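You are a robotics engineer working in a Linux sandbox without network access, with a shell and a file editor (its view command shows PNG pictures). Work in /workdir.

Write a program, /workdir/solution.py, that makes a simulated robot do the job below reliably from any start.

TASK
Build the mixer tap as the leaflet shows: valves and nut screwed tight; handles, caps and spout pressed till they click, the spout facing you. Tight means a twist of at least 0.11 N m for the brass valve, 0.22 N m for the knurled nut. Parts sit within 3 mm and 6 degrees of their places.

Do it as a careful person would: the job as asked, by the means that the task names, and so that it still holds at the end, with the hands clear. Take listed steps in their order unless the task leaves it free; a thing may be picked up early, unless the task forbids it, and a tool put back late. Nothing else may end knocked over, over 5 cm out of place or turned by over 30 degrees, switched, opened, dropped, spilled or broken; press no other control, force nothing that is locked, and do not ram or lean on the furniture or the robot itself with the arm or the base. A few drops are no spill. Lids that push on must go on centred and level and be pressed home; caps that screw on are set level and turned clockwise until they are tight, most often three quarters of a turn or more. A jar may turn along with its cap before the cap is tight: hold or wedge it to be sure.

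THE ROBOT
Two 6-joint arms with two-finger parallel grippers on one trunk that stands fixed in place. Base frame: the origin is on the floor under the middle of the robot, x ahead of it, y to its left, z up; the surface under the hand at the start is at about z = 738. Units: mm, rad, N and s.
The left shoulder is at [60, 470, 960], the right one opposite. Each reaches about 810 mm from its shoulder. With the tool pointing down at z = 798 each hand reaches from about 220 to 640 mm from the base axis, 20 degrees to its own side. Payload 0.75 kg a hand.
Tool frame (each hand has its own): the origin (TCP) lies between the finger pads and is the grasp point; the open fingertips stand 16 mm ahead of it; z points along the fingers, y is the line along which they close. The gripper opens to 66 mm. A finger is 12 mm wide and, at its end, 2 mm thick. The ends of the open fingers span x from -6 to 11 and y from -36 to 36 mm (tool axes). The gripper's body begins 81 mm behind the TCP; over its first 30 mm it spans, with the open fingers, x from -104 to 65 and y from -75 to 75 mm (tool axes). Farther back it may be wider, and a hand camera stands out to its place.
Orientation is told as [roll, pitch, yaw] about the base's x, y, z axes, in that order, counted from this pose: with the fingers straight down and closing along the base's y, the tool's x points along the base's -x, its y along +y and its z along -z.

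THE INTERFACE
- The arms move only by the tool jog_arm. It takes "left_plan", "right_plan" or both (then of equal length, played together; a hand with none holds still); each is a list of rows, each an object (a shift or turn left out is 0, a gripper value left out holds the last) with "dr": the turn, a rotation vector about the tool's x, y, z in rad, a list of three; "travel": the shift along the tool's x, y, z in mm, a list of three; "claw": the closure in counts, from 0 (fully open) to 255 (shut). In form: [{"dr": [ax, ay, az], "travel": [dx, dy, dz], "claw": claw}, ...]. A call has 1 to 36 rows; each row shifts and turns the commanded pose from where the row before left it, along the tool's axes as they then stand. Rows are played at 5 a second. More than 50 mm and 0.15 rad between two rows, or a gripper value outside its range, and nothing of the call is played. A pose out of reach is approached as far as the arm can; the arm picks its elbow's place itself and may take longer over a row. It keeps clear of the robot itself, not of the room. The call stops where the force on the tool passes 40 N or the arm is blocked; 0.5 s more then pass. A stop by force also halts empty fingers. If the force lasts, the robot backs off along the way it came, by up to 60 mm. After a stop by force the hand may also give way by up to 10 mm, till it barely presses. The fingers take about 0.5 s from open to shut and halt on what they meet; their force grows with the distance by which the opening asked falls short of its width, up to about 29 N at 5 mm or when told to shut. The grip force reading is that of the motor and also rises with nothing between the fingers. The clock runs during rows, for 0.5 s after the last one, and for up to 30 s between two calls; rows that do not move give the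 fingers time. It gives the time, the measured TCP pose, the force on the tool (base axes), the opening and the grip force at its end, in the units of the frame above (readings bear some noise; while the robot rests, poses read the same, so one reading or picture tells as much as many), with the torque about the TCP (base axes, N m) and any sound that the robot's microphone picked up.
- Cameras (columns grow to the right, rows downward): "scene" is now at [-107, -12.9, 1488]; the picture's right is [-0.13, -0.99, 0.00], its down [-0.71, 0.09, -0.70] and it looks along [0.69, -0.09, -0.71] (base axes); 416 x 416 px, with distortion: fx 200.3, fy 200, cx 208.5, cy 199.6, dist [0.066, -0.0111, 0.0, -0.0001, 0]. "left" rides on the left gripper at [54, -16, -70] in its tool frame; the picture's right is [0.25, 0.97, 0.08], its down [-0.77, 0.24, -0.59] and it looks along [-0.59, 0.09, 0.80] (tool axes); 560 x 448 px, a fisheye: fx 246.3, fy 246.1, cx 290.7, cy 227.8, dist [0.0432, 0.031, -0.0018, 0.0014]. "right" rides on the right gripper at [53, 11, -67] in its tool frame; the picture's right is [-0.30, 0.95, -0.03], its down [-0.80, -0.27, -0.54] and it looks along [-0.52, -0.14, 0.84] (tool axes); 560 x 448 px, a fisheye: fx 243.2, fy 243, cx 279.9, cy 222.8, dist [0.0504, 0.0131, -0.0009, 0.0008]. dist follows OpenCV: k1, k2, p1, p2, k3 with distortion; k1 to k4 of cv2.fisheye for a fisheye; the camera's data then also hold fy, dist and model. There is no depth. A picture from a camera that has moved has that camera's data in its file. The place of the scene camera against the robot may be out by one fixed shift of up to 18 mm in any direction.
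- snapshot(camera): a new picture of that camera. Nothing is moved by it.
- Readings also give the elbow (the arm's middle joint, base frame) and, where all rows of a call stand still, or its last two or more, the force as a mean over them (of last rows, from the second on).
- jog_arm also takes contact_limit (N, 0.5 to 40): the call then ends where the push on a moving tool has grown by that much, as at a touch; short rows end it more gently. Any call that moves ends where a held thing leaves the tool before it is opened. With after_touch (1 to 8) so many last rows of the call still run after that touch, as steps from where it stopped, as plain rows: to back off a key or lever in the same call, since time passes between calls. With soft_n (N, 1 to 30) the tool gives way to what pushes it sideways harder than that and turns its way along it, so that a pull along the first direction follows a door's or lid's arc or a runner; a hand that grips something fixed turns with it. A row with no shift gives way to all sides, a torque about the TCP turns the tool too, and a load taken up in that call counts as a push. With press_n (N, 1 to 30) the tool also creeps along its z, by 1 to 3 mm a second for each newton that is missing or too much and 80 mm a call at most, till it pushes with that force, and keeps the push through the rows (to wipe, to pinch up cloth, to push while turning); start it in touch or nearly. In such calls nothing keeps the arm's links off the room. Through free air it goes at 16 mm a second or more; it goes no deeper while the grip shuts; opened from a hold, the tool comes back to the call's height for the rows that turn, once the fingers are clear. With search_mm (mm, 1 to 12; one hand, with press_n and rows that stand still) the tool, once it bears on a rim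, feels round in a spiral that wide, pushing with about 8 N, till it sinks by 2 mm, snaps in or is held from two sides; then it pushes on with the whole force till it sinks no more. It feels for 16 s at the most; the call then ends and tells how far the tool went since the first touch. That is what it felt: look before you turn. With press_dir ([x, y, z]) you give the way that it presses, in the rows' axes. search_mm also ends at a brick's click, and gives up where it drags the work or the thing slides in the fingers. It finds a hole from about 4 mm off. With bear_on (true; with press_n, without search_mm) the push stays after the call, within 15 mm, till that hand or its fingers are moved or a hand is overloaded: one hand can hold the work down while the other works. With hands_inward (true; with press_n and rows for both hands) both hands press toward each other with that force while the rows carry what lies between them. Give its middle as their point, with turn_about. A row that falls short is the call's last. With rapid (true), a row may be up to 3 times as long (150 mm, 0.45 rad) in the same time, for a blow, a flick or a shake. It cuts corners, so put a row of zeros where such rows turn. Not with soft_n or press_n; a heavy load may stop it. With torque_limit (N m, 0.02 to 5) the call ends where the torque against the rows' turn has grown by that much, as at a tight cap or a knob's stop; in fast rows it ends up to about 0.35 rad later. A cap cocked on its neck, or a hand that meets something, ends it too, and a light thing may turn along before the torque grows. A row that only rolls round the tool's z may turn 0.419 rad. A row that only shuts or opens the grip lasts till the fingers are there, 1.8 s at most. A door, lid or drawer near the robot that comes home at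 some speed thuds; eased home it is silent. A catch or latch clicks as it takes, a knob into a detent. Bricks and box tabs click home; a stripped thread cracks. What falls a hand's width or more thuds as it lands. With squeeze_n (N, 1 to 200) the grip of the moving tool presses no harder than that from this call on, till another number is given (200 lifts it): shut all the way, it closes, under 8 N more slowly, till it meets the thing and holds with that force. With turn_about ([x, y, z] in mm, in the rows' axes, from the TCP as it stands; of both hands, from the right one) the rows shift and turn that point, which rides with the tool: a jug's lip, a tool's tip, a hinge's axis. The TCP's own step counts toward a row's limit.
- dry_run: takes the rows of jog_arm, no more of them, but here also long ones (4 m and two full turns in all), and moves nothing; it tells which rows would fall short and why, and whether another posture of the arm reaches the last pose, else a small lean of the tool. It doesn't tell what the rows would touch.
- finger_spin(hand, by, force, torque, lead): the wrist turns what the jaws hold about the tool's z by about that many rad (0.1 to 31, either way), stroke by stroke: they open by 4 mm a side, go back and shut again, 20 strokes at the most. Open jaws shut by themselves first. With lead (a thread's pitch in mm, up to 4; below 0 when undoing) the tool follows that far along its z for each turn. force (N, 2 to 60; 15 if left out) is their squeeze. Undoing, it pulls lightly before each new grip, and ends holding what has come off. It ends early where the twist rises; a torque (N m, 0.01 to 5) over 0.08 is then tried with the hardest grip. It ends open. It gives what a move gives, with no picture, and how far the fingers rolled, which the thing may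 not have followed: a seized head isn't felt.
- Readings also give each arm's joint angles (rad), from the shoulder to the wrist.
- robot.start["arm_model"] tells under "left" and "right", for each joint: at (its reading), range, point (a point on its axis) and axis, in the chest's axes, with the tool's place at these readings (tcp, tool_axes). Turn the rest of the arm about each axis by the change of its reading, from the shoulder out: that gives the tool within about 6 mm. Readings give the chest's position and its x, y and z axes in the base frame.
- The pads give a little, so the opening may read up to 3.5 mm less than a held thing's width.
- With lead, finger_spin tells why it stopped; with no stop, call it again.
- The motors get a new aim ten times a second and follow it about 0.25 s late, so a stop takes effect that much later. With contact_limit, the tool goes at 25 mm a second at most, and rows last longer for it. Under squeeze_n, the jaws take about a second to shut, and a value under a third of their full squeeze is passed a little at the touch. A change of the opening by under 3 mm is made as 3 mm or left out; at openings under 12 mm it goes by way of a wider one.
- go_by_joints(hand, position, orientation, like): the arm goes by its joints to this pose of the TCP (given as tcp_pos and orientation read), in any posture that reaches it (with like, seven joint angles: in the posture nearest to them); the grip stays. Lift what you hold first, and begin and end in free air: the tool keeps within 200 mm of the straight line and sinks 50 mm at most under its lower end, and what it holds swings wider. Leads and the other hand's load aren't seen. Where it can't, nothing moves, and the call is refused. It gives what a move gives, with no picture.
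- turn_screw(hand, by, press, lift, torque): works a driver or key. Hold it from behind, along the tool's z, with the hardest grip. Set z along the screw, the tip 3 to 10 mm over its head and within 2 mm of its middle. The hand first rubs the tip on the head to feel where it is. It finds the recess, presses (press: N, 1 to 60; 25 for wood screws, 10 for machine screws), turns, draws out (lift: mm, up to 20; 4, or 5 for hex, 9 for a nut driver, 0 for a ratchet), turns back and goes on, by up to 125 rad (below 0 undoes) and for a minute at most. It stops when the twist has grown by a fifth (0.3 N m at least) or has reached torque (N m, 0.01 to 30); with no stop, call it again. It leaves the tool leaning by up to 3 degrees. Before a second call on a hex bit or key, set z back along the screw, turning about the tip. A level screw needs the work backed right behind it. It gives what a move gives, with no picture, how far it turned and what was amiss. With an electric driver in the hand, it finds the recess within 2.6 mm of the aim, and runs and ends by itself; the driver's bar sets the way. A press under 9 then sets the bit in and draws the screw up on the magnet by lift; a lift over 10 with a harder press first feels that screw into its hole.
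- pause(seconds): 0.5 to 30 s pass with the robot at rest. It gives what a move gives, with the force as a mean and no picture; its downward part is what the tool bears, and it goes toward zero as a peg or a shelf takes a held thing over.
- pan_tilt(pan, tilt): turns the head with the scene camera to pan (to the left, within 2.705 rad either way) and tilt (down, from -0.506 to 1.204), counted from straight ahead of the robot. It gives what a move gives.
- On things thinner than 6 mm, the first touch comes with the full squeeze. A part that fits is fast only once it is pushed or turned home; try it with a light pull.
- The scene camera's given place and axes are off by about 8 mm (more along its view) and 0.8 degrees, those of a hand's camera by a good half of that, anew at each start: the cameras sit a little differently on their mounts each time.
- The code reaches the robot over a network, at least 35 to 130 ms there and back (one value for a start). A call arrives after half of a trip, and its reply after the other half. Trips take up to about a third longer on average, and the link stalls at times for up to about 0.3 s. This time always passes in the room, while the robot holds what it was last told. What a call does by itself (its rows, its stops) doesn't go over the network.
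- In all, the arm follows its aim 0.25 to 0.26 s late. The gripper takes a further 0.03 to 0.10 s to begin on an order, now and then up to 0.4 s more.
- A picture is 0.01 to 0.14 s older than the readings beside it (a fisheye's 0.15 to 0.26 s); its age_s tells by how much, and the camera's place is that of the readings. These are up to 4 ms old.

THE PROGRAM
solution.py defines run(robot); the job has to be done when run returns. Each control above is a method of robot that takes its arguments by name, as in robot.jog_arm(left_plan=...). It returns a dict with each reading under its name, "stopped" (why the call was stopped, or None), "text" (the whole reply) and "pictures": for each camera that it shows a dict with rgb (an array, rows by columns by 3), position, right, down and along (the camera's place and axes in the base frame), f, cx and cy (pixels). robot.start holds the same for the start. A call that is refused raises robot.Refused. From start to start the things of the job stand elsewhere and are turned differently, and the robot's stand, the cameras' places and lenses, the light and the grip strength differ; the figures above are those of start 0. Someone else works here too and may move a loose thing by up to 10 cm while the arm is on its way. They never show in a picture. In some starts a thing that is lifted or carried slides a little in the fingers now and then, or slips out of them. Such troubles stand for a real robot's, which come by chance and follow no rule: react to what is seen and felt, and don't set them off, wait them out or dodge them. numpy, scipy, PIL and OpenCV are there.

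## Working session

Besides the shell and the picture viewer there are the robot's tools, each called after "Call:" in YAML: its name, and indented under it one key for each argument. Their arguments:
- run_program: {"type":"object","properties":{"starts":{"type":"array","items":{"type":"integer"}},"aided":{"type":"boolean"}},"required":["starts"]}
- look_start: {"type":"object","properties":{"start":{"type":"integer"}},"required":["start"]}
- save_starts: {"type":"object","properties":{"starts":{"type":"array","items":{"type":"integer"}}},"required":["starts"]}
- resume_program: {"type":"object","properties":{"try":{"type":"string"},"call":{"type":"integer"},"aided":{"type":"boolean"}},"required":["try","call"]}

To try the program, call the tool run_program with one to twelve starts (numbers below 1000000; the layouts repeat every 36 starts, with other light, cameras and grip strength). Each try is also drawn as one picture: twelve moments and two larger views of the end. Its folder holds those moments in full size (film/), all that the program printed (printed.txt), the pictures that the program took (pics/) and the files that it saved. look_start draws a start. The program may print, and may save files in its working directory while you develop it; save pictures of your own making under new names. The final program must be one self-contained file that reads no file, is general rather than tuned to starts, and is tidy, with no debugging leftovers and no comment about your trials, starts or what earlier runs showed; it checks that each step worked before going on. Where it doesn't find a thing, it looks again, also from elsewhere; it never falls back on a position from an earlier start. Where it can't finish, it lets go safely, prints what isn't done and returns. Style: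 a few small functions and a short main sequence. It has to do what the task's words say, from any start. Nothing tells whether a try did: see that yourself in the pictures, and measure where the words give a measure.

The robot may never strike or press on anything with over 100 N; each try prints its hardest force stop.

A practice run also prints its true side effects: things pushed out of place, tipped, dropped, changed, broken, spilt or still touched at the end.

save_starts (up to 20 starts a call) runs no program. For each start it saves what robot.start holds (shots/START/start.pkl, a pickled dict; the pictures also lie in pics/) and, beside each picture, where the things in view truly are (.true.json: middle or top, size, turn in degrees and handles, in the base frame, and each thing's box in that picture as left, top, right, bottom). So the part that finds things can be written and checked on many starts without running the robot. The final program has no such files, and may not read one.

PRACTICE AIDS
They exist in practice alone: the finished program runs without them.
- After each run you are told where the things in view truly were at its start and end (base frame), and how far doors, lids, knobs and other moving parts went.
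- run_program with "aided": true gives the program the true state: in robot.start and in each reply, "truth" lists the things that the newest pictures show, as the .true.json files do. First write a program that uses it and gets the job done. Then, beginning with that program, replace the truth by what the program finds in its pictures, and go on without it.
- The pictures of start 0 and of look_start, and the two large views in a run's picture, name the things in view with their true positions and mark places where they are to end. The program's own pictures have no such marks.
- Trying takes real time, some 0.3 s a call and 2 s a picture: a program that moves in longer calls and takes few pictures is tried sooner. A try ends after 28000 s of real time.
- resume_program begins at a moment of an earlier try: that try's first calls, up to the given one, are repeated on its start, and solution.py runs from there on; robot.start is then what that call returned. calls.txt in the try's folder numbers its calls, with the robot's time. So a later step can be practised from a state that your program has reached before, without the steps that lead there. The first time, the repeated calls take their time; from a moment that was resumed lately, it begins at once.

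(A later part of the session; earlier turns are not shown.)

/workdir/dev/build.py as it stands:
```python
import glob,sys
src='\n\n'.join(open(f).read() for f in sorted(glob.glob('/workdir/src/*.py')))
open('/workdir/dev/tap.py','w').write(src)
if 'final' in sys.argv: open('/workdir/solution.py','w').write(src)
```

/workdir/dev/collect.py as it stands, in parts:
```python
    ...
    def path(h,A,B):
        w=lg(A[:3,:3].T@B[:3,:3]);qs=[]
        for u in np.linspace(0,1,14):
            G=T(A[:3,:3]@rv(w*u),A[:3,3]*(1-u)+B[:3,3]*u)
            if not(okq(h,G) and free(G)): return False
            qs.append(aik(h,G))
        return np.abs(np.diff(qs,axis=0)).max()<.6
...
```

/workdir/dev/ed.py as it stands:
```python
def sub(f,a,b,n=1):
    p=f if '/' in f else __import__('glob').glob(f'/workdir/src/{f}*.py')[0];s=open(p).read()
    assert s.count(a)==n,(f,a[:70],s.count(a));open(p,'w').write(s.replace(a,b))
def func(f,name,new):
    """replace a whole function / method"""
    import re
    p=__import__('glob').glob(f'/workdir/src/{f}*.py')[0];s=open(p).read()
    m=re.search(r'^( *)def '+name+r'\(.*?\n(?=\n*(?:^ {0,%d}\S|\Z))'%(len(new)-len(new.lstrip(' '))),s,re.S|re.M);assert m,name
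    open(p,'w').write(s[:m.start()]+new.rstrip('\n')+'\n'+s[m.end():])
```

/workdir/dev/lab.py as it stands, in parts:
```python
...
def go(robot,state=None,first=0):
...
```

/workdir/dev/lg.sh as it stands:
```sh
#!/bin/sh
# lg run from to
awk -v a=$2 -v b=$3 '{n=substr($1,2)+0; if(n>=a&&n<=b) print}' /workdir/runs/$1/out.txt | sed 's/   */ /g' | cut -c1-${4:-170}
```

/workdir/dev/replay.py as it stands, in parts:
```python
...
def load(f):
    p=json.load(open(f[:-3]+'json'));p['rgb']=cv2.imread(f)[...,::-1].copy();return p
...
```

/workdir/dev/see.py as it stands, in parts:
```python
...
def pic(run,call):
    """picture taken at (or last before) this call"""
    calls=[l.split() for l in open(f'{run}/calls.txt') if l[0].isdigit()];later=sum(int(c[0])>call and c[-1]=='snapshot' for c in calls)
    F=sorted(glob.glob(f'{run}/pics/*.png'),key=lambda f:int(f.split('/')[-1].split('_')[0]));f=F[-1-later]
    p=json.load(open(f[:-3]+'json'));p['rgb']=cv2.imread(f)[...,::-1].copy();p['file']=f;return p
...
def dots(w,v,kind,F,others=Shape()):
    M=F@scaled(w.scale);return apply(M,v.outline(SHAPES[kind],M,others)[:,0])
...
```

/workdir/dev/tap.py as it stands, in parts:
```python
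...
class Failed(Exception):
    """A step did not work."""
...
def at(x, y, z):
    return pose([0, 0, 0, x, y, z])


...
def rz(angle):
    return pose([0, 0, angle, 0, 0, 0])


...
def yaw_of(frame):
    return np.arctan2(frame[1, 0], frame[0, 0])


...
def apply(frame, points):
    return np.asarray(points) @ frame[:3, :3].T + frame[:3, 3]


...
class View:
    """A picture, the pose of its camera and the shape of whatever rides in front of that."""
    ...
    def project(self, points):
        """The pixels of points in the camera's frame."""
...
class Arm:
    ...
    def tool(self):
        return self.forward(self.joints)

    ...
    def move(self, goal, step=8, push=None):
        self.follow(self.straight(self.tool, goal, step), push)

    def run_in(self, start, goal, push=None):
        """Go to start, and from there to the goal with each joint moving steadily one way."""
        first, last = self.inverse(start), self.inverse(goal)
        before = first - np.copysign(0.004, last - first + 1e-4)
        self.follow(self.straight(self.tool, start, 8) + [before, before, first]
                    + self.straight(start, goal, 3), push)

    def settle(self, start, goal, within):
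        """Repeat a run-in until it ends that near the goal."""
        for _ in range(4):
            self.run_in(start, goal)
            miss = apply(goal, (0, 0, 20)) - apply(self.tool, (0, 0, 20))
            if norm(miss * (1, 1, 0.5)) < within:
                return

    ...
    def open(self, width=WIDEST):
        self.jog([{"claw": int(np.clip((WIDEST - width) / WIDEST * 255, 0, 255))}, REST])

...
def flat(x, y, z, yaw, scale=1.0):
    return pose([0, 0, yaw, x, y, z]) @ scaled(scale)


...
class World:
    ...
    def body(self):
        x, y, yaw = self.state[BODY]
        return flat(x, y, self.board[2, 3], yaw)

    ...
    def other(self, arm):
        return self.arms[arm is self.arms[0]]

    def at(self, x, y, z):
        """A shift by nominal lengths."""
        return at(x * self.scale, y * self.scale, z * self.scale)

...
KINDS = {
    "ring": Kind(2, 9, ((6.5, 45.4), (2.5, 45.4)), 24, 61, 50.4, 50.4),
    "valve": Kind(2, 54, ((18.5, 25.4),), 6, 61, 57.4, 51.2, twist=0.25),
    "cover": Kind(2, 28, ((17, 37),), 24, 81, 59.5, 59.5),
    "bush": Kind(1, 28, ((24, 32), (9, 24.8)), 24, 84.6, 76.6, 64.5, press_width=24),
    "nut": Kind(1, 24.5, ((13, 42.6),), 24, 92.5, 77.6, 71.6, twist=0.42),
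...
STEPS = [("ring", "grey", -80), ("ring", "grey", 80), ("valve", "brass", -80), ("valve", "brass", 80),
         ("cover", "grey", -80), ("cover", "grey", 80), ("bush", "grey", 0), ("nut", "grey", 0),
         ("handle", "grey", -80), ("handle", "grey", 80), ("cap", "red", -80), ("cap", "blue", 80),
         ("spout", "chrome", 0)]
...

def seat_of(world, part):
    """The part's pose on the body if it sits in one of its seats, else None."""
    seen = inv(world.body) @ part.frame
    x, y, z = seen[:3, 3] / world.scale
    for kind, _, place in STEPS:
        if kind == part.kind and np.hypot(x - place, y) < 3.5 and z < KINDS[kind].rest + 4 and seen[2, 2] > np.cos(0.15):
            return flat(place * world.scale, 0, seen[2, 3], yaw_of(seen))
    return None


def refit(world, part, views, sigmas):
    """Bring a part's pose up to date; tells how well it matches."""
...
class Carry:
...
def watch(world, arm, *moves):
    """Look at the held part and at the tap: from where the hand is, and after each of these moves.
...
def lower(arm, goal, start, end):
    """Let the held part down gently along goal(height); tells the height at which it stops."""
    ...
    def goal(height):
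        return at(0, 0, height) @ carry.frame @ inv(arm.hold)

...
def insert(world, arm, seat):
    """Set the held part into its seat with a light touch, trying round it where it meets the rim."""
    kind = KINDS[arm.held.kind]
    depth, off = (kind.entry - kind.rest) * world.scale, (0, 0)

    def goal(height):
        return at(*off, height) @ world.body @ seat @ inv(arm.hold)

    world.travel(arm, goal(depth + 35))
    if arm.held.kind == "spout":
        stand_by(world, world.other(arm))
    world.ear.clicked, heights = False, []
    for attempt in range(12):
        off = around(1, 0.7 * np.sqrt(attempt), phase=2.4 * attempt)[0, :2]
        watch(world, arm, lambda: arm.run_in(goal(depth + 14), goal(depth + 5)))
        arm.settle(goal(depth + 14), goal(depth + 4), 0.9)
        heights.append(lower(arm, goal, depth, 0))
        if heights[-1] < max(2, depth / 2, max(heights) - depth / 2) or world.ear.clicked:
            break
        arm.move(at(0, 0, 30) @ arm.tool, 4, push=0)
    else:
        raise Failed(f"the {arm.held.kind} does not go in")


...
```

```bash
cd /workdir; cat src/c_pictures.py; sed -n 1,75p src/a_geometry.py
```

```text
# ---------------------------------------------------------------- fitting outlines to pictures

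def sample(image, pixels, how=cv2.INTER_LINEAR):
    where = pixels.astype("f4").reshape(len(pixels), -1, 2)
    return cv2.remap(image, where, None, how).reshape(pixels.shape[:-1] + image.shape[2:])


class View:
    """A picture, the pose of its camera and the shape of whatever rides in front of that."""

    def __init__(self, picture):
        self.lens = picture
        self.image = cv2.GaussianBlur(picture["rgb"].astype("f4"), (0, 0), 0.6)
        axes = np.transpose([picture["right"], picture["down"], picture["along"]])
        self.frame = pose([*turn_of(axes), *picture["position"]])
        self.cover = Shape()
        self.edge_maps = {}

    @property
    def eye(self):
        return self.frame[:3, 3]

    def project(self, points):
        """The pixels of points in the camera's frame."""
        lens, k = self.lens, self.lens["dist"]
        off = np.hypot(points[..., 0], points[..., 1]) + 1e-9
        r = np.arctan2(off, points[..., 2])
        if lens["model"] != "fisheye":
            r, k = np.tan(r.clip(0, 1.05)), (k[0], k[1], k[4], 0)
        s = r * r
        r = r * (1 + s * (k[0] + s * (k[1] + s * (k[2] + s * k[3]))))
        return points[..., :2] * (r / off)[..., None] * (lens["f"], lens["fy"]) + (lens["cx"], lens["cy"])

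    def shows(self, points, others=Shape()):
        local = apply(inv(self.frame), points)
        pixels = self.project(local)
        shown = ((pixels > 4) & (pixels < np.subtract(self.image.shape[1::-1], 5))).all(1)
        shown &= local[:, 2] > 0.47 * norm(local, axis=1)
        shown[shown] = ~(self.cover + others).hides(points[shown], self.eye)
        return shown

    def values(self, image, points):
        """What an image of this view holds at these points."""
        return sample(image, self.project(apply(inv(self.frame), points)))

    def outline(self, shape, frame, others=Shape()):
        """The samples of a shape's edges that this picture should show."""
        edges = shape.outline(apply(inv(frame), self.eye))
        return edges[self.shows(apply(frame, edges[:, 0]), others)]

    def edge_map(self, blur):
        """Strength and doubled direction of the edge at each pixel."""
        if blur not in self.edge_maps:
            image = cv2.GaussianBlur(np.log(self.image + 15), (0, 0), blur)
            gx, gy = cv2.Sobel(image, -1, 1, 0) * blur, cv2.Sobel(image, -1, 0, 1) * blur
            field = np.stack([(gx * gx - gy * gy).sum(2), 2 * (gx * gy).sum(2)], 2)
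            self.edge_maps[blur] = field / (norm(field, axis=2, keepdims=True) + 0.7)
        return self.edge_maps[blur]

    def crossings(self, pixels, normals, reach):
        """Offsets and strengths (0 to 1) of the four best edges along each normal."""
        steps = np.arange(-reach - 1.5, reach + 1.6, 0.5)
        beside = np.array([-1.5, 0, 1.5])[:, None] * (normals[:, None, None, ::-1] * (1, -1))
        across = pixels[:, None] + steps[:, None] * normals[:, None]
        strip = sample(self.image, across[:, :, None] + beside, cv2.INTER_CUBIC)
        strip /= strip.mean((1, 2, 3), keepdims=True) + 15
        jump = (strip[:, 4:] - strip[:, :-4]).mean(2)
        size = np.sqrt(jump.mean(2) ** 2 + 4 * jump.var(2))
        askew = np.abs((strip[:, 3:-3, 2] - strip[:, 3:-3, 0]).mean(2))
        before, here, after = size[:, :-2], size[:, 1:-1], size[:, 2:]
        peak = (here > before) & (here >= after)
        strength = peak * (here - 0.47 * askew).clip(0) ** 2
        offset = steps[3:-3] + peak * (before - after) / np.minimum(before + after - 2 * here, -1e-6) / 4
        best = np.argsort(-strength, 1)[:, :4]
        return (np.take_along_axis(offset, best, 1),
                np.take_along_axis(strength / (strength + 0.15 ** 2), best, 1))


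class Fit:
    """Finds the numbers x for which outlines fall on the edges in pictures.

    outlines holds pairs of a view and edge samples; frames(x) gives for each pair the samples'
    frame as seen from the camera. mean and spread (a covariance) are what is known beforehand.
    """

    def __init__(self, outlines, frames, mean, spread):
        self.outlines, self.frames = outlines, frames
        self.mean, self.spread = np.array(mean, float), spread
        self.x, self.covariance = self.mean, spread
        self.found = [np.zeros(len(edges)) for _, edges in outlines]

    @property
    def support(self):
        """The share of the samples that lie on an edge."""
        return sum(f.sum() for f in self.found) / (sum(map(len, self.found)) + 5)

    def linear(self, x):
        frames = np.array([self.frames(x + d) for d in 1e-4 * np.eye(len(x) + 1, len(x), -1)])
        for i, (view, edges) in enumerate(self.outlines):
            if len(edges):
                turned = edges[:, 0] @ frames[:, i, :3, :3].transpose(0, 2, 1)
                pixels = view.project(turned + frames[:, i, None, :3, 3])
                along = view.project(apply(frames[0, i], edges[:, 0] + 0.2 * edges[:, 1])) - pixels[0]
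                normals = along[:, ::-1] * (1, -1) / (norm(along, axis=1, keepdims=True) + 1e-12)
                yield i, view, pixels[0], normals, (pixels[1:] - pixels[0]) / 1e-4

    def thinned(self):
        """The same fit, with just one of the samples that fall on each spot of a picture."""
        outlines = list(self.outlines)
        for i, view, pixels, _, _ in self.linear(self.mean):
            outlines[i] = view, outlines[i][1][np.unique(pixels // 3 @ (1, 1000), return_index=True)[1]]
        return Fit(outlines, self.frames, self.mean, self.spread)

    def guesses(self, count, blur):
        """Random draws of x, the best matching first, and how well they match."""
        draws = np.random.default_rng(0).standard_normal((count, len(self.mean)))
        draws = (draws @ np.linalg.cholesky(self.spread).T).astype("f4")
        score, total = np.zeros(count), 5
        for _, view, pixels, normals, slopes in self.linear(self.mean):
            some = slice(None, None, 1 + len(pixels) // 150)
            (nx, ny), slopes = normals[some].T, slopes[:, some].astype("f4")
            seen = sample(view.edge_map(blur), pixels[some].astype("f4") + np.tensordot(draws, slopes, 1))
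            score += seen.reshape(count, -1) @ np.c_[nx * nx - ny * ny, 2 * nx * ny].astype("f4").ravel()
            total += len(nx)
        order = np.argsort(-score)
        return self.mean + draws[order], score[order] / total

    def refine(self, x, reaches=(8, 4, 2)):
        known = inv(self.spread)
        for reach in reaches:
            rows = [(np.full(len(pixels), i), (slopes * normals).sum(2).T,
                     *view.crossings(pixels, normals, reach))
                    for i, view, pixels, normals, slopes in self.linear(x)]
            if not rows:
                return self
            owner, slope, offset, strength = map(np.concatenate, zip(*rows))
            step = np.zeros(len(x))
            for sigma in np.geomspace(0.6, 0.25, 6) * reach:
                miss = offset - (slope @ step)[:, None]
                weight = strength * np.exp(-0.5 * (miss / sigma) ** 2)
                weight /= (weight.sum(1, keepdims=True) + 0.15) * 6 * sigma ** 2
                certainty = slope.T @ (slope * weight.sum(1)[:, None]) + known
                pull = slope.T @ (weight * miss).sum(1) + known @ (self.mean - x - step)
                step += np.linalg.solve(certainty, pull)
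            x = x + step
        found = (np.sqrt(strength) * np.exp(-0.5 * miss ** 2)).max(1)
        self.x, self.covariance = x, inv((certainty + certainty.T) / 2)
        self.found = [found[owner == i] for i in range(len(self.outlines))]
        return self

    def search(self, count, tries=4, blur=2.0, reaches=(8, 4, 2)):
        """The best of the fits that start from the best guesses."""
        starts = [self.mean, *self.guesses(count, blur)[0][:tries]]
        fits = [Fit(self.outlines, self.frames, self.mean, self.spread).refine(x, reaches) for x in starts]
        return max(fits, key=lambda fit: fit.support)


def spread_of(*sigmas):
    return np.diag(np.square(np.hstack(sigmas)))


def fit_mount(views, widths, mount):
    """Where a hand's camera truly sits, from pictures of its own fingers."""
    outlines = []
    for view, width in zip(views, widths):
        for frame in finger_frames(width):
            pad_shows = apply(inv(frame), mount[:3, 3])[1] < -10
            finger = FINGER_BACK + FINGER_PAD if pad_shows else FINGER_BACK
            outlines.append((view, finger.moved(frame).edges))
    fit = Fit(outlines, lambda x: [inv(mount @ pose(x))] * len(outlines), np.zeros(6),
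              spread_of([0.007] * 3, 3, 3, 8)).search(20000, 8)
    return mount @ pose(fit.x), fit.support
"""Build the mixer tap.

The board, the body and the parts are found by fitting their outlines to the pictures. The same
fits tell how far each arm's joint readings are off. Sizes are nominal: they are multiplied by one
common scale, which is measured as well. Units are mm, rad and N; poses are 4 x 4 matrices.
"""
from collections import Counter
from copy import copy
from dataclasses import dataclass, replace
from itertools import combinations, product

import cv2
import numpy as np
from numpy import pi
from numpy.linalg import inv, norm
from scipy.spatial import ConvexHull
from scipy.spatial.transform import Rotation


class Failed(Exception):
    """A step did not work."""


# ---------------------------------------------------------------- poses

def pose(vector):
    """The pose with this rotation vector and shift."""
    out = np.eye(4)
    out[:3, :3] = cv2.Rodrigues(np.array(vector[:3], float))[0]
    out[:3, 3] = vector[3:]
    return out


def at(x, y, z):
    return pose([0, 0, 0, x, y, z])


def rx(angle):
    return pose([angle, 0, 0, 0, 0, 0])


def ry(angle):
    return pose([0, angle, 0, 0, 0, 0])


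def rz(angle):
    return pose([0, 0, angle, 0, 0, 0])


def scaled(scale):
    return np.diag([scale, scale, scale, 1.0])


def turn_of(frame):
    return Rotation.from_matrix(frame[:3, :3]).as_rotvec()


def yaw_of(frame):
    return np.arctan2(frame[1, 0], frame[0, 0])


def wrap(angle):
    return (angle + pi) % (2 * pi) - pi


def apply(frame, points):
    return np.asarray(points) @ frame[:3, :3].T + frame[:3, 3]


def between(start, end, share):
    """The pose that lies this share of the straight way from start to end."""
    return at(*(end - start)[:3, 3] * share) @ start @ pose([*turn_of(inv(start) @ end) * share, 0, 0, 0])


DOWN = ry(pi)
```

```bash
cd /workdir; sed -n 710,733p runs/038_start116/calls.txt | cut -c1-400 | head -30; sed -n 1,30p runs/038_start116/out.txt | cut -c1-200
```

```text
710 1420.2 s jog_arm
711 1424.6 s jog_arm
712 1424.7 s snapshot
713 1428.0 s jog_arm
714 1428.1 s snapshot
715 1431.2 s jog_arm
716 1434.0 s jog_arm
717 1436.8 s jog_arm
718 1439.6 s jog_arm
719 1442.7 s jog_arm
720 1444.3 s jog_arm
721 1445.7 s jog_arm
722 1448.2 s jog_arm
723 1448.3 s snapshot
724 1451.9 s jog_arm
725 1451.9 s snapshot
726 1454.9 s jog_arm
727 1457.7 s jog_arm
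728 1460.5 s jog_arm
729 1463.3 s jog_arm
730 1466.4 s jog_arm
731 1468.0 s jog_arm
732 1469.6 s jog_arm
733 1470.8 s jog_arm
[8] calibrate 0.95
[16] calibrate 0.9
[70] survey 26 [72. 74. 77. 71. 62. 57. 68. 73. 68. 72. 71. 70. 71. 69. 68. 73. 66. 47. 56. 57. 72. 69. 69. 65. 64. 65.] [ 462.4 -111.5  743.5   -1.6    1.   463.2  -90.8    4.7]
[70] found 13 spo0 bus71 han53 han54 rin69 rin45t6(BAD d13 t0) nut63 cov59 cov53 val53t90 val61t76 cap89 cap91 cpu 19
[70] == body t 100.7
[70] slide by [-78.7  52.1] to [383.7 -59.4]
[70] !! Trouble: the ring can't be taken where it lies.
[130] survey 26 [70. 75. 79. 82. 64. 56. 75. 75. 69. 72. 71. 72. 73. 68. 72. 76. 74. 69. 55. 62. 71. 68. 65. 66. 67. 68.] [ 462.3 -111.7  742.6   -1.6    1.   462.6  -91.     4.7]
[130] found 13 spo0 cap89 cap86 rin69 nut64 bus62 cov60 val56t77 han52 han51 cov50 val50t90 rin63 cpu 11
[130] == body t 221.5
[130] slide by [-78.6  52.3] to [383.7 -59.4]
[144]    refit 0.57 spout [364.5  -5.8   2.7] y68 t3.5 T[409.3 -21.3  -2.1] y67 t3
[144] relay to [ 127.  -126.7   11. ] y-93 t90.0 cpu 16.38
[144] pick right cost 1.83 leans 7 20 valve [ 338.9 -210.4   -3.7] y142 t76.9 T[ 348.2 -193.2  -18.7] y151 t83
[147]    refit 0.4 valve [ 338.3 -213.    -3.9] y141 t76.7 T[ 348.2 -193.2  -18.7] y151 t83
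[149]    locate failed 0.17 [(65, 0.18), (0, 0.0)]
[149]    locate failed 0.25 [(65, 0.27), (0, 0.0)]
[149]    refit 0.43 valve [ 340.2 -209.8   -3.9] y141 t76.8 T[ 348.2 -193.2  -18.7] y151 t83
[152]    shut 23.0 32.7 [ 2.  -0.7  2.3]
[153]    got -1.43 [-0.   0.5 -0.1 -0.1  0.1 -0.1]
[155]    hold 0.48 0.68 [23.2 -0.1 17.6] valve [ 126.  -127.5   45.7] y-95 t95.0 T[  99.7 -124.8   28.1] y254 t96
[158]    lower -3.32 of 3 [-4.  -4.1  7.2] valve [ 124.  -127.6    7.2] y-93 t90.0 T[  97.6 -125.7   -6.2] y266 t91
[173]    shut 25.6 33.2 [-2.4  1.6  5.3]
[174]    shut 32.2 33.3 [1.2 0.1 5.7]
[187] slid [391.4 -46.6] -87.5 [389.9 -64.6] -90.85 [([391.0, -45.0], -86.0, 0), ([391.0, -62.0], -90.0, 0)]
[187] == ring -80 t 364.4
[187] pick left cost 0.0 leans 0 0 ring [-176.9  -86.4    8. ] y91 t0.0 T[-178.9  -83.4    8.3] y-4 t0
[191]    refit 0.77 ring [-179.9  -85.7    8. ] y91 t0.6 T[-178.9  -83.4    8.3] y-4 t0
[193]    refit 0.75 ring [-180.3  -85.9    8.1] y91 t0.5 T[-178.9  -83.4    8.3] y-4 t0
[197]    shut 42.8 32.9 [ 1.  -1.   1.6]
```

```bash
cd /workdir; cat dev/ed.py; python - <<'E'
import sys;sys.path.insert(0,'dev')
from ed import *
sub('i','''        watch(world, arm, lambda: arm.run_in(goal(depth + 14), goal(depth + 5)))
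        arm.settle(goal(depth + 14), goal(depth + 4), 0.9)
        heights.append(lower(arm, goal, depth, 0))
        if heights[-1] < max(2, depth / 2, max(heights) - depth / 2) or world.ear.clicked:
            break
        arm.move(at(0, 0, 30) @ arm.tool, 4, push=0)
    else:
        raise Failed(f"the {arm.held.kind} does not go in")
''','''        watch(world, arm, lambda: arm.run_in(goal(depth + 16), goal(depth + 7)))
        arm.settle(goal(depth + 16), goal(depth + 6), 0.9)
        heights.append(lower(arm, goal, depth, 0))
        deep_enough = max(2, depth / 2) + min(3, 0.6 * attempt)
        if heights[-1] < min(deep_enough, min(heights) + 1) or world.ear.clicked:
            return
        arm.move(at(0, 0, 30) @ arm.tool, 4, push=0)
    raise Failed(f"the {arm.held.kind} does not go in")
''')
func('f','seat_of','''def seat_of(world, part):
    """The part's pose on the body if it sits in one of its seats, else None."""
    kind, seen = KINDS[part.kind], inv(world.body) @ part.frame
    x, y, z = seen[:3, 3] / world.scale
    if z < kind.rest + 4 + (kind.rest - kind.level) / 3 and seen[2, 2] > np.cos(0.15):
        for name, _, place in STEPS:
            if name == part.kind and np.hypot(x - place, y) < 3.5:
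                return flat(place * world.scale, 0, seen[2, 3], yaw_of(seen))
    return None
''')
E
python dev/build.py; cat > solution.py <<'E'
import sys;sys.path.insert(0,'/workdir/dev')
import lab
def run(robot): lab.go(robot,state='038_start124/state_831.pkl',first=12)
E
grep -n "== spout" runs/038_start124/out.txt runs/038_start116/out.txt | head
```

```text
def sub(f,a,b,n=1):
    p=f if '/' in f else __import__('glob').glob(f'/workdir/src/{f}*.py')[0];s=open(p).read()
    assert s.count(a)==n,(f,a[:70],s.count(a));open(p,'w').write(s.replace(a,b))
def func(f,name,new):
    """replace a whole function / method"""
    import re
    p=__import__('glob').glob(f'/workdir/src/{f}*.py')[0];s=open(p).read()
    m=re.search(r'^( *)def '+name+r'\(.*?\n(?=\n*(?:^ {0,%d}\S|\Z))'%(len(new)-len(new.lstrip(' '))),s,re.S|re.M);assert m,name
    open(p,'w').write(s[:m.start()]+new.rstrip('\n')+'\n'+s[m.end():])
runs/038_start124/out.txt:320:[831] == spout 0 t 1703.6
runs/038_start124/out.txt:337:[929] == spout 0 t 1885.9
runs/038_start124/out.txt:354:[1023] == spout 0 t 2064.3
runs/038_start124/out.txt:371:[1116] == spout 0 t 2231.5
runs/038_start124/out.txt:388:[1208] == spout 0 t 2400.0
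runs/038_start124/out.txt:405:[1300] == spout 0 t 2569.8
runs/038_start124/out.txt:431:[1421] == spout 0 t 2788.2
runs/038_start116/out.txt:272:[785] == spout 0 t 1558.0
runs/038_start116/out.txt:289:[883] == spout 0 t 1733.5
runs/038_start116/out.txt:317:[1009] == spout 0 t 1972.9
```

Call:
resume_program:
  try: "038_start124"
  call: 831
  aided: true

```text
start 124: the program ran to its end; ended at 1878 s after 78 calls; force stops 0; side effects: none; picture: runs/040_start124/film.png
truly, at the start (base frame, mm): tap body middle [401.0, -129.0, 790.0], turned 180.0 degrees; trim ring middle [349.0, 47.0, 761.0], turned -96.0 degrees; valve cover middle [468.0, -20.0, 762.0], turned 19.0 degrees; trim ring middle [308.0, -320.0, 761.0], turned -96.0 degrees; valve cover middle [402.0, -260.0, 762.0], turned -173.0 degrees; nylon bush middle [543.0, 275.0, 751.0], turned -36.0 degrees; brass valve middle [549.0, -49.0, 759.0], turned 91.0 degrees; cross handle middle [485.0, 140.0, 761.0], turned -167.0 degrees; red cap middle [357.0, 125.0, 763.0], turned 94.0 degrees; brass valve middle [519.0, -411.0, 759.0], turned -16.0 degrees; cross handle middle [466.0, -447.0, 761.0], turned -131.0 degrees; blue cap middle [300.0, -398.0, 763.0], turned -96.0 degrees; knurled nut middle [443.0, 255.0, 749.0], turned 32.0 degrees; curved spout middle [354.0, -477.0, 840.0], turned -96.0 degrees; tap parts board middle [420.0, -147.0, 757.0], turned -96.0 degrees; tap leaflet middle [736.0, -170.0, 870.0], turned -101.0 degrees
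truly, at the end (base frame, mm): tap body middle [409.0, -167.0, 790.0], turned -92.0 degrees; trim ring middle [411.0, -89.0, 803.0], turned -96.0 degrees; valve cover middle [411.0, -89.0, 821.0], turned 23.0 degrees; trim ring middle [407.0, -244.0, 803.0], turned -82.0 degrees; valve cover middle [407.0, -244.0, 821.0], turned -168.0 degrees; cross handle middle [406.0, -244.0, 847.0], turned 89.0 degrees; red cap middle [411.0, -89.0, 862.0], turned 80.0 degrees; cross handle middle [411.0, -89.0, 847.0], turned -94.0 degrees; blue cap middle [406.0, -244.0, 862.0], turned -111.0 degrees; knurled nut middle [409.0, -167.0, 831.0], turned 171.0 degrees; curved spout middle [363.0, -166.0, 907.0], turned -90.0 degrees; blue tray middle [549.0, 613.0, 758.0], turned -102.0 degrees; tap parts board middle [420.0, -155.0, 757.0], turned -96.0 degrees
```

```bash
cd /workdir; dev/lg.sh 040_start124 0 2000
```

```text
[831] == spout 0 t 0
[831] pick right cost 1.97 leans 3 0 spout [332.4 7.2 2. ] y-4 t2.9 T[327.5 -44.1 -3.1] y-6 t3
[834] refit 0.59 spout [335. 5.6 1.8] y-6 t3.6 T[327.5 -44.1 -3.1] y-6 t3
[836] refit 0.55 spout [335.9 7.2 1.8] y-6 t3.5 T[327.5 -44.1 -3.1] y-6 t3
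[839] shut 17.5 31.6 [0.6 0.1 2.1]
[840] got -0.25 [ 0.2 -0.5 0.9 -0. -0.1 -0.1]
[845] hold 0.52 [ 2.9 -0.2 127.9] spout [ -1.8 -4.3 132.1] y-0 t0.1 T[ -3.4 -49.5 133.6] y0 t1
[848] hold 0.53 [ 3.5 -0.1 127.2] spout [ 1.2 -2.3 103.9] y0 t0.4 T[ 0.7 -48.3 104.8] y0 t1
[856] lower -1.24 of 25.84 [ 3. 1.3 17.6] spout [-1.2 1.2 68.3] y-0 t0.6 T[ -0.5 -45.3 68.9] y1 t1
[858] hold 0.43 [ 2.9 0.5 127. ] spout [-0.8 0.7 68.3] y0 t0.2 T[ -0.5 -45.3 68.9] y1 t1
[863] push False [ 0.2 0. 19.4] spout [ 0.9 -2.9 61.9] y0 t0.4 T[ 0.7 -48.3 67.8] y2 t1
[863] relax from [ 0.2 0. 19.4] 0.0 17.5
[867] refit 0.59 spout [-0.1 -1.4 63.9] y1 t0.8 T[ 0.7 -48.3 67.8] y2 t1
[867] level -4.63 False
[876] >> jog_arm heard: snap
[876] shut 17.1 30.9 [10.8 4.4 -0.1]
[879] slide by [15. 74.1] to [ 430.4 -143.5]
[893] shut 25.9 30.7 [ 0.3 -2.3 3.6]
[894] shut 32.5 30.6 [0.4 2. 3.8]
[907] slid [ 419.4 -163.3] -91.41 [ 430. -152.4] -95.47 [([409.0, -167.0], -92.0, 0), ([420.0, -155.0], -96.0, 0)]
[909] END t 1878.1 cpu 16.58
```

```bash
cd /workdir; sed -i "s#038_start124/state_831#038_start116/state_785#" solution.py; cat solution.py
```

```text
import sys;sys.path.insert(0,'/workdir/dev')
import lab
def run(robot): lab.go(robot,state='038_start116/state_785.pkl',first=12)
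```

Call:
resume_program:
  try: "038_start116"
  call: 785
  aided: true

```text
start 116: the program ran to its end; ended at 1824 s after 131 calls; force stops 1, the hardest at 40 N; side effects: none; picture: runs/041_start116/film.png
truly, at the start (base frame, mm): tap body middle [463.0, -92.0, 785.0], turned -87.0 degrees; trim ring middle [373.0, 75.0, 756.0], turned -91.0 degrees; valve cover middle [567.0, -94.0, 758.0], turned -30.0 degrees; trim ring middle [369.0, -290.0, 756.0], turned -91.0 degrees; valve cover middle [410.0, 234.0, 758.0], turned 41.0 degrees; nylon bush middle [354.0, 229.0, 758.0], turned 106.0 degrees; brass valve middle [584.0, -172.0, 755.0], turned -2.0 degrees; cross handle middle [426.0, -336.0, 756.0], turned 64.0 degrees; red cap middle [374.0, 152.0, 759.0], turned -91.0 degrees; brass valve middle [307.0, -445.0, 746.0], turned 76.0 degrees; cross handle middle [521.0, -331.0, 756.0], turned -126.0 degrees; blue cap middle [368.0, -367.0, 759.0], turned -91.0 degrees; knurled nut middle [490.0, 127.0, 756.0], turned -111.0 degrees; curved spout middle [429.0, -440.0, 834.0], turned -91.0 degrees; tap parts board middle [462.0, -109.0, 753.0], turned -91.0 degrees
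truly, at the end (base frame, mm): tap body middle [454.0, -83.0, 785.0], turned -87.0 degrees; trim ring middle [451.0, -7.0, 797.0], turned -91.0 degrees; valve cover middle [451.0, -7.0, 815.0], turned -14.0 degrees; trim ring middle [460.0, -160.0, 797.0], turned -89.0 degrees; valve cover middle [460.0, -160.0, 815.0], turned 112.0 degrees; cross handle middle [459.0, -160.0, 841.0], turned 93.0 degrees; red cap middle [450.0, -7.0, 856.0], turned -93.0 degrees; cross handle middle [450.0, -7.0, 841.0], turned -86.0 degrees; blue cap middle [459.0, -160.0, 856.0], turned -68.0 degrees; knurled nut middle [454.0, -83.0, 825.0], turned 36.0 degrees; curved spout middle [409.0, -83.0, 900.0], turned -90.0 degrees; blue tray middle [527.0, 670.0, 752.0], turned -95.0 degrees
```

```bash
cd /workdir; dev/lg.sh $(ls runs | tail -1) 0 3000
```

```text
[785] == spout 0 t 0
[785] pick right cost 1.35 leans 4 0 spout [363.8 1.6 2.7] y68 t3.5 T[409.1 -24.4 -2.1] y66 t3
[788] refit 0.54 spout [363.5 -1.1 2.3] y65 t2.7 T[409.1 -24.4 -2.1] y66 t3
[790] refit 0.49 spout [363.8 -1.6 2.3] y64 t2.7 T[409.1 -24.4 -2.1] y66 t3
[795] shut 17.0 33.0 [-0.4 0.6 2. ]
[796] got -0.5 [ 0.1 -2. 1.1 -0.2 -0.1 0.1]
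[801] hold 0.56 [ 1.6 1.1 124.9] spout [ 3.2 7.7 134.3] y1 t0.9 T[ 3.4 -40.9 133.1] y2 t1
[804] hold 0.57 [ 1.6 1.3 124.9] spout [ 1.4 1.7 102.2] y-0 t0.4 T[ 1. -44.9 101.9] y1 t1
[816] lower -0.38 of 25.48 [-0.8 -1.2 11.9] spout [-0.5 1.2 69.1] y0 t0.3 T[ 0.9 -47. 69.7] y2 t1
[818] hold 0.54 [ -0.4 1.7 125.7] spout [-0. -0.6 68.6] y2 t0.8 T[ 0.9 -47. 69.7] y2 t1
[823] push False [-5.4 -6.3 15.6] spout [ 2.5 -3.4 56.3] y2 t2.0 T[ 5. -47.3 68.6] y7 t1
[827] refit 0.49 spout [ 0.1 -0.3 69.8] y3 t0.1 T[ 4.9 -49.3 67.6] y6 t1
[827] level 1.34 False
[829] winding 72
[837] shut 17.2 33.3 [5.5 2.3 1.7]
[839] hold 0.56 [33.1 1.2 43.2] spout [ 1.8 1.8 66.5] y11 t1.2 T[ 4. -47.2 69.7] y7 t1
[842] hold 0.56 [33.7 1.1 42.6] spout [ 2.9 2. 67.4] y0 t1.5 T[ -4.4 -47.7 69.7] y-4 t1
[849] >> jog_arm heard: snap
[849] push True [-0.2 -3.8 25.6] spout [ 2.6 1.9 65.5] y-0 t1.3 T[ -3.3 -46.7 68.6] y-4 t0
[849] relax from [-0.2 -3.8 25.6] -0.12 17.2
[853] slide by [ 72.9 -49. ] to [ 462.4 -111.5]
[871] shut 25.0 32.9 [-4.6 4.3 4.3]
[872] shut 32.2 33.0 [-4.9 -4.1 2.6]
[873] >> jog_arm stopped in row 16 (left hand): the held thing left the tool
[885] slid [441.5 -75.3] -87.71 [440.4 -94. ] -91.31 [([441.0, -74.0], -87.0, 0), ([441.0, -91.0], -90.0, 0)]
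[885] slide by [ 22. -17.5] to [ 462.4 -111.5]
[900] shut 25.0 33.0 [-4.7 3.5 1.9]
[901] shut 32.2 33.3 [-4.2 -0.7 3. ]
[914] slid [455.6 -85. ] -87.36 [ 454.4 -103.7] -90.94 [([454.0, -83.0], -87.0, 0), ([455.0, -100.0], -90.0, 0)]
[916] END t 1824.3 cpu 17.04
```

```bash
cd /workdir; cat tmp/hold.py; cat dev/see.py; ls runs/041_start116 runs/041_start116/pics | head -80 | tr '\n' ' '
```

```text
import sys;sys.path.insert(0,'/workdir/dev')
from det import *
rg=np.random.default_rng(0);ims=[];E={}
for f in sorted(glob.glob('/workdir/runs/039_*/state_sp*.pkl')):
    n,w,V,T=pickle.load(open(f,'rb'));a=[a for a in w.arms if a.held][0]
    b=[t for t in T if t['name']=='tap body'][0];t=[t for t in T if t['name']=='curved spout'][0]
    B=inv(at(*b['centre'][:2],b['foot_top_z'][0])@rz(np.radians(b['yaw'])));true=np.r_[apply(B,[*t['centre'][:2],t['foot_top_z'][0]]),t['yaw']-b['yaw'],t['tilt']]
    vs=[]
    for l,F,c,ok in V:
        v=View(l);v.frame=inv(a.tool)@F;v.cover=join(FINGER_SOLID.moved(fr@at(dx,0,.5)) for fr in finger_frames(a.width) for dx in(-1,1));vs.append(v)
    def match(views,frame,*rounds):
        for s in rounds:
            fit,placed=fit_part(w,'spout',frame,PINCH,views,s);fit=fit.search(3000,3,1.5,(4,2));frame=placed(fit.x)
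        return fit.support,frame
    fine, wide = (0.012, 0.015, 0.02, 1, 0.5, 1), (0.02, 0.1, 0.1, 4, 0.5, 4)
    for k in range(2):
        h=at(*PINCH)@pose(rg.normal(size=6)*(0.005,.06,.05,3,.3,4)*k)@inv(at(*PINCH))@a.hold
        h0=a.hold;t0=time.time();R={'both':(refit_hold(w,a,vs,h),a.hold)};a.hold=h0;t0=time.time()-t0
        for name,(s,H) in R.items():
            M=inv(w.body)@a.tool@H;e=np.r_[apply(M@scaled(w.scale),(0,-47,93.5))[:2],M[2,3],np.degrees(yaw_of(M)),np.degrees(np.arccos(M[2,2]))]-true
            E.setdefault((name,k),[]).append(np.r_[e,s])
    print(f[23:26],*[' '.join(f'{x:4.1f}' for x in E['both',k][-1][:5])+f' {E["both",k][-1][5]*100:.0f} |' for k in(0,1)],round(t0,1))
import json,glob,pickle
from tap import *;from plot import grid,panel
np.set_printoptions(precision=2,suppress=True,linewidth=190)
def pic(run,call):
    """picture taken at (or last before) this call"""
    calls=[l.split() for l in open(f'{run}/calls.txt') if l[0].isdigit()];later=sum(int(c[0])>call and c[-1]=='snapshot' for c in calls)
    F=sorted(glob.glob(f'{run}/pics/*.png'),key=lambda f:int(f.split('/')[-1].split('_')[0]));f=F[-1-later]
    p=json.load(open(f[:-3]+'json'));p['rgb']=cv2.imread(f)[...,::-1].copy();p['file']=f;return p
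def crop(v,target,half=40,n=400,pts=(),up=(0,0,1)):
    d=np.array(target)-v.eye;L=norm(d);z=d/L;x=np.cross(z,up);x/=norm(x);y=np.cross(z,x)
    g=(np.arange(n)+.5)/n*2*half-half;Q=np.array(target)+g[None,:,None]*x+g[:,None,None]*y
    im=sample(v.lens['rgb'],v.project(apply(inv(v.frame),Q)),cv2.INTER_CUBIC)[...,::-1]
    im=np.clip(im*(225/np.percentile(v.lens['rgb'],97)),0,255).astype('u1').copy()
    for k,Pt in enumerate(pts):
        u=np.reshape(Pt,(-1,3))-v.eye;u=u/(u@z)[:,None]*L
        for a in (np.c_[u@x,u@y]+half)/(2*half)*n-.5:
            if np.abs(a).max()<3000: cv2.circle(im,tuple(np.round(a*4).astype(int)),4,[(0,255,0),(0,0,255),(255,0,255),(255,255,0)][k%4],-1,cv2.LINE_AA,2)
    return im
def label(im,t): cv2.putText(im,str(t),(3,13),0,.42,(0,0,0),3);cv2.putText(im,str(t),(3,13),0,.42,(0,255,255),1,cv2.LINE_AA);return im
def dots(w,v,kind,F,others=Shape()):
    M=F@scaled(w.scale);return apply(M,v.outline(SHAPES[kind],M,others)[:,0])
def state(run,tag):
    n,w=pickle.load(open(f'{run}/state_{tag}.pkl','rb'));p=pic(run,n);v=View(p);a=[a for a in w.arms if a.side in p['file'][-12:]][0];v.frame=a.tool@a.mount;return w,a,v
def top(w,title='',k=.5):
    im=np.full((300,560,3),255,'u1');c=w.board[:2,3];Q=lambda p:(int(280-(p[1]-c[1])*k),int(160-(p[0]-c[0])*k))
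    poly=lambda F,pts,col:cv2.polylines(im,[np.array([Q(p) for p in apply(F@scaled(w.scale),[(*a,0) for a in pts])])],True,col,1)
    for a in w.arms:
        for r in (555,600): cv2.circle(im,Q(a.shoulder),int(r*k),(220,220,255),1)
    poly(w.board,oblong(0,0,390,150),(100,160,200));poly(w.body,oblong(0,0,130,55),(0,0,0));poly(w.body,oblong(-80,-42,25,9),(0,0,255));poly(w.board,oblong(0,187,350,2),(180,180,180))
    for _,m,r in w.shape('board',w.board).solids[1:]: cv2.circle(im,Q(m),int(r*k),(100,160,200),1)
    for p in w.standing():
        if p.seat is None:
            for e in w.shape(p.kind,p.frame).edges[::3,0]: im[np.clip(Q(e)[1],0,299),np.clip(Q(e)[0],0,559)]=(0,120,0)
            cv2.putText(im,p.kind[:2],Q(p.frame[:3,3]+[25,15,0]),0,.35,(200,0,0),1)
    for a in w.arms:
        for e in apply(a.tool,w.load_points(a)): cv2.circle(im,Q(e),0,(200,0,200),1)
    cv2.rectangle(im,(0,0),(559,299),(0,0,0));cv2.putText(im,title,(3,13),0,.42,(0,0,0),1);return im
def load_survey(f):
    n,w,V,parts,seen=pickle.load(open(f,'rb'));views=[]
    for l,F,c in V:
        v=View(l);v.frame=F;v.cover=c;views.append(v)
    w.berth=w.board if getattr(w,"berth",None) is None else w.berth
    for p in w.parts+(parts or []): p.colour='chrome' if p.kind=='spout' else getattr(p,'colour',None) or {'valve':'brass','cap':'red' if getattr(p,'red',0) else 'blue'}.get(p.kind,'grey')
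    return w,views,parts,seen
runs/041_start116: calls.txt film film.png out.txt pics printed.txt solution.py state_785.pkl state_788.pkl state_790.pkl state_801.pkl state_804.pkl state_818.pkl state_827.pkl state_839.pkl state_842.pkl  runs/041_start116/pics: 846_right.json 846_right.png 850_right.json 850_right.png 852_right.json 852_right.png 862_left.json 862_left.png 863_right.json 863_right.png 865_left.json 865_left.png 866_right.json 866_right.png 879_left.json 879_left.png 880_right.json 880_right.png 890_right.json 890_right.png 896_right.json 896_right.png 901_left.json 901_left.png 902_right.json 902_right.png 904_left.json 904_left.png 905_right.json 905_right.png 920_left.json 920_left.png 928_right.json 928_right.png 948_left.json 948_left.png 949_right.json 949_right.png 953_left.json 953_left.png 961_right.json 961_right.png 977_left.json 977_left.png 978_right.json 978_right.png 
```

```bash
cd /workdir; export OMP_NUM_THREADS=1 OPENBLAS_NUM_THREADS=1; cat > tmp/yaw.py <<'E'
import sys;sys.path.insert(0,'/workdir/dev')
from see import *
ims=[]
for run,tag,true in (('041_start116',818,2),('041_start116',839,7),('041_start116',842,-4),('040_start124',858,1)):
    run='runs/'+run
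    n,w=pickle.load(open(f'{run}/state_{tag}.pkl','rb'));a=[a for a in w.arms if a.held][0];o=w.other(a);vs=[]
    for arm,k in ((o,n-1),(a,n)):
        v=View(pic(run,k));v.frame=arm.tool@arm.mount;vs.append(v)
    sp=a.held;F0=a.tool@a.hold;out=[]
    for y0 in (0,.1,-.1):
        sp.frame=w.body@w.at(0,0,69)@rz(y0);s=refit(w,sp,vs[:1],(0.01,0.01,0.1,1,1,2));M=inv(w.body)@sp.frame
        out.append(f'{np.degrees(yaw_of(M)):.1f} {M[:3,3]} {s:.2f}')
    print(tag,true,*out)
    for v in vs:
        im=v.lens['rgb'][...,::-1].copy()
        for F,c in ((F0,(0,0,255)),(sp.frame,(0,255,0))):
            for p in v.project(apply(inv(v.frame),dots(w,v,'spout',F))): cv2.circle(im,tuple(np.round(p).astype(int)),0,c,-1)
        ims.append(im)
cv2.imwrite('tmp/a.png',np.vstack([np.hstack(ims[0:2]),np.hstack(ims[4:6])]))
E
python tmp/yaw.py
```

```text
818 2 5.8 [-0.57  1.83 65.3 ] 0.58 6.1 [-0.57  1.88 65.2 ] 0.57 5.4 [-0.59  1.73 65.41] 0.57
839 7 8.6 [ 0.71  0.03 65.16] 0.65 9.2 [ 0.67  0.22 65.05] 0.66 8.5 [ 0.56  0.15 65.29] 0.65
842 -4 -3.8 [ 0.59 -0.29 66.46] 0.66 -3.7 [ 0.78 -0.31 66.32] 0.66 -4.0 [ 0.49 -0.35 66.52] 0.66
858 1 5.6 [-1.1   1.77 66.29] 0.40 -5.9 [-0.86  2.18 65.96] 0.41 -8.1 [-0.76  1.76 65.77] 0.40
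```

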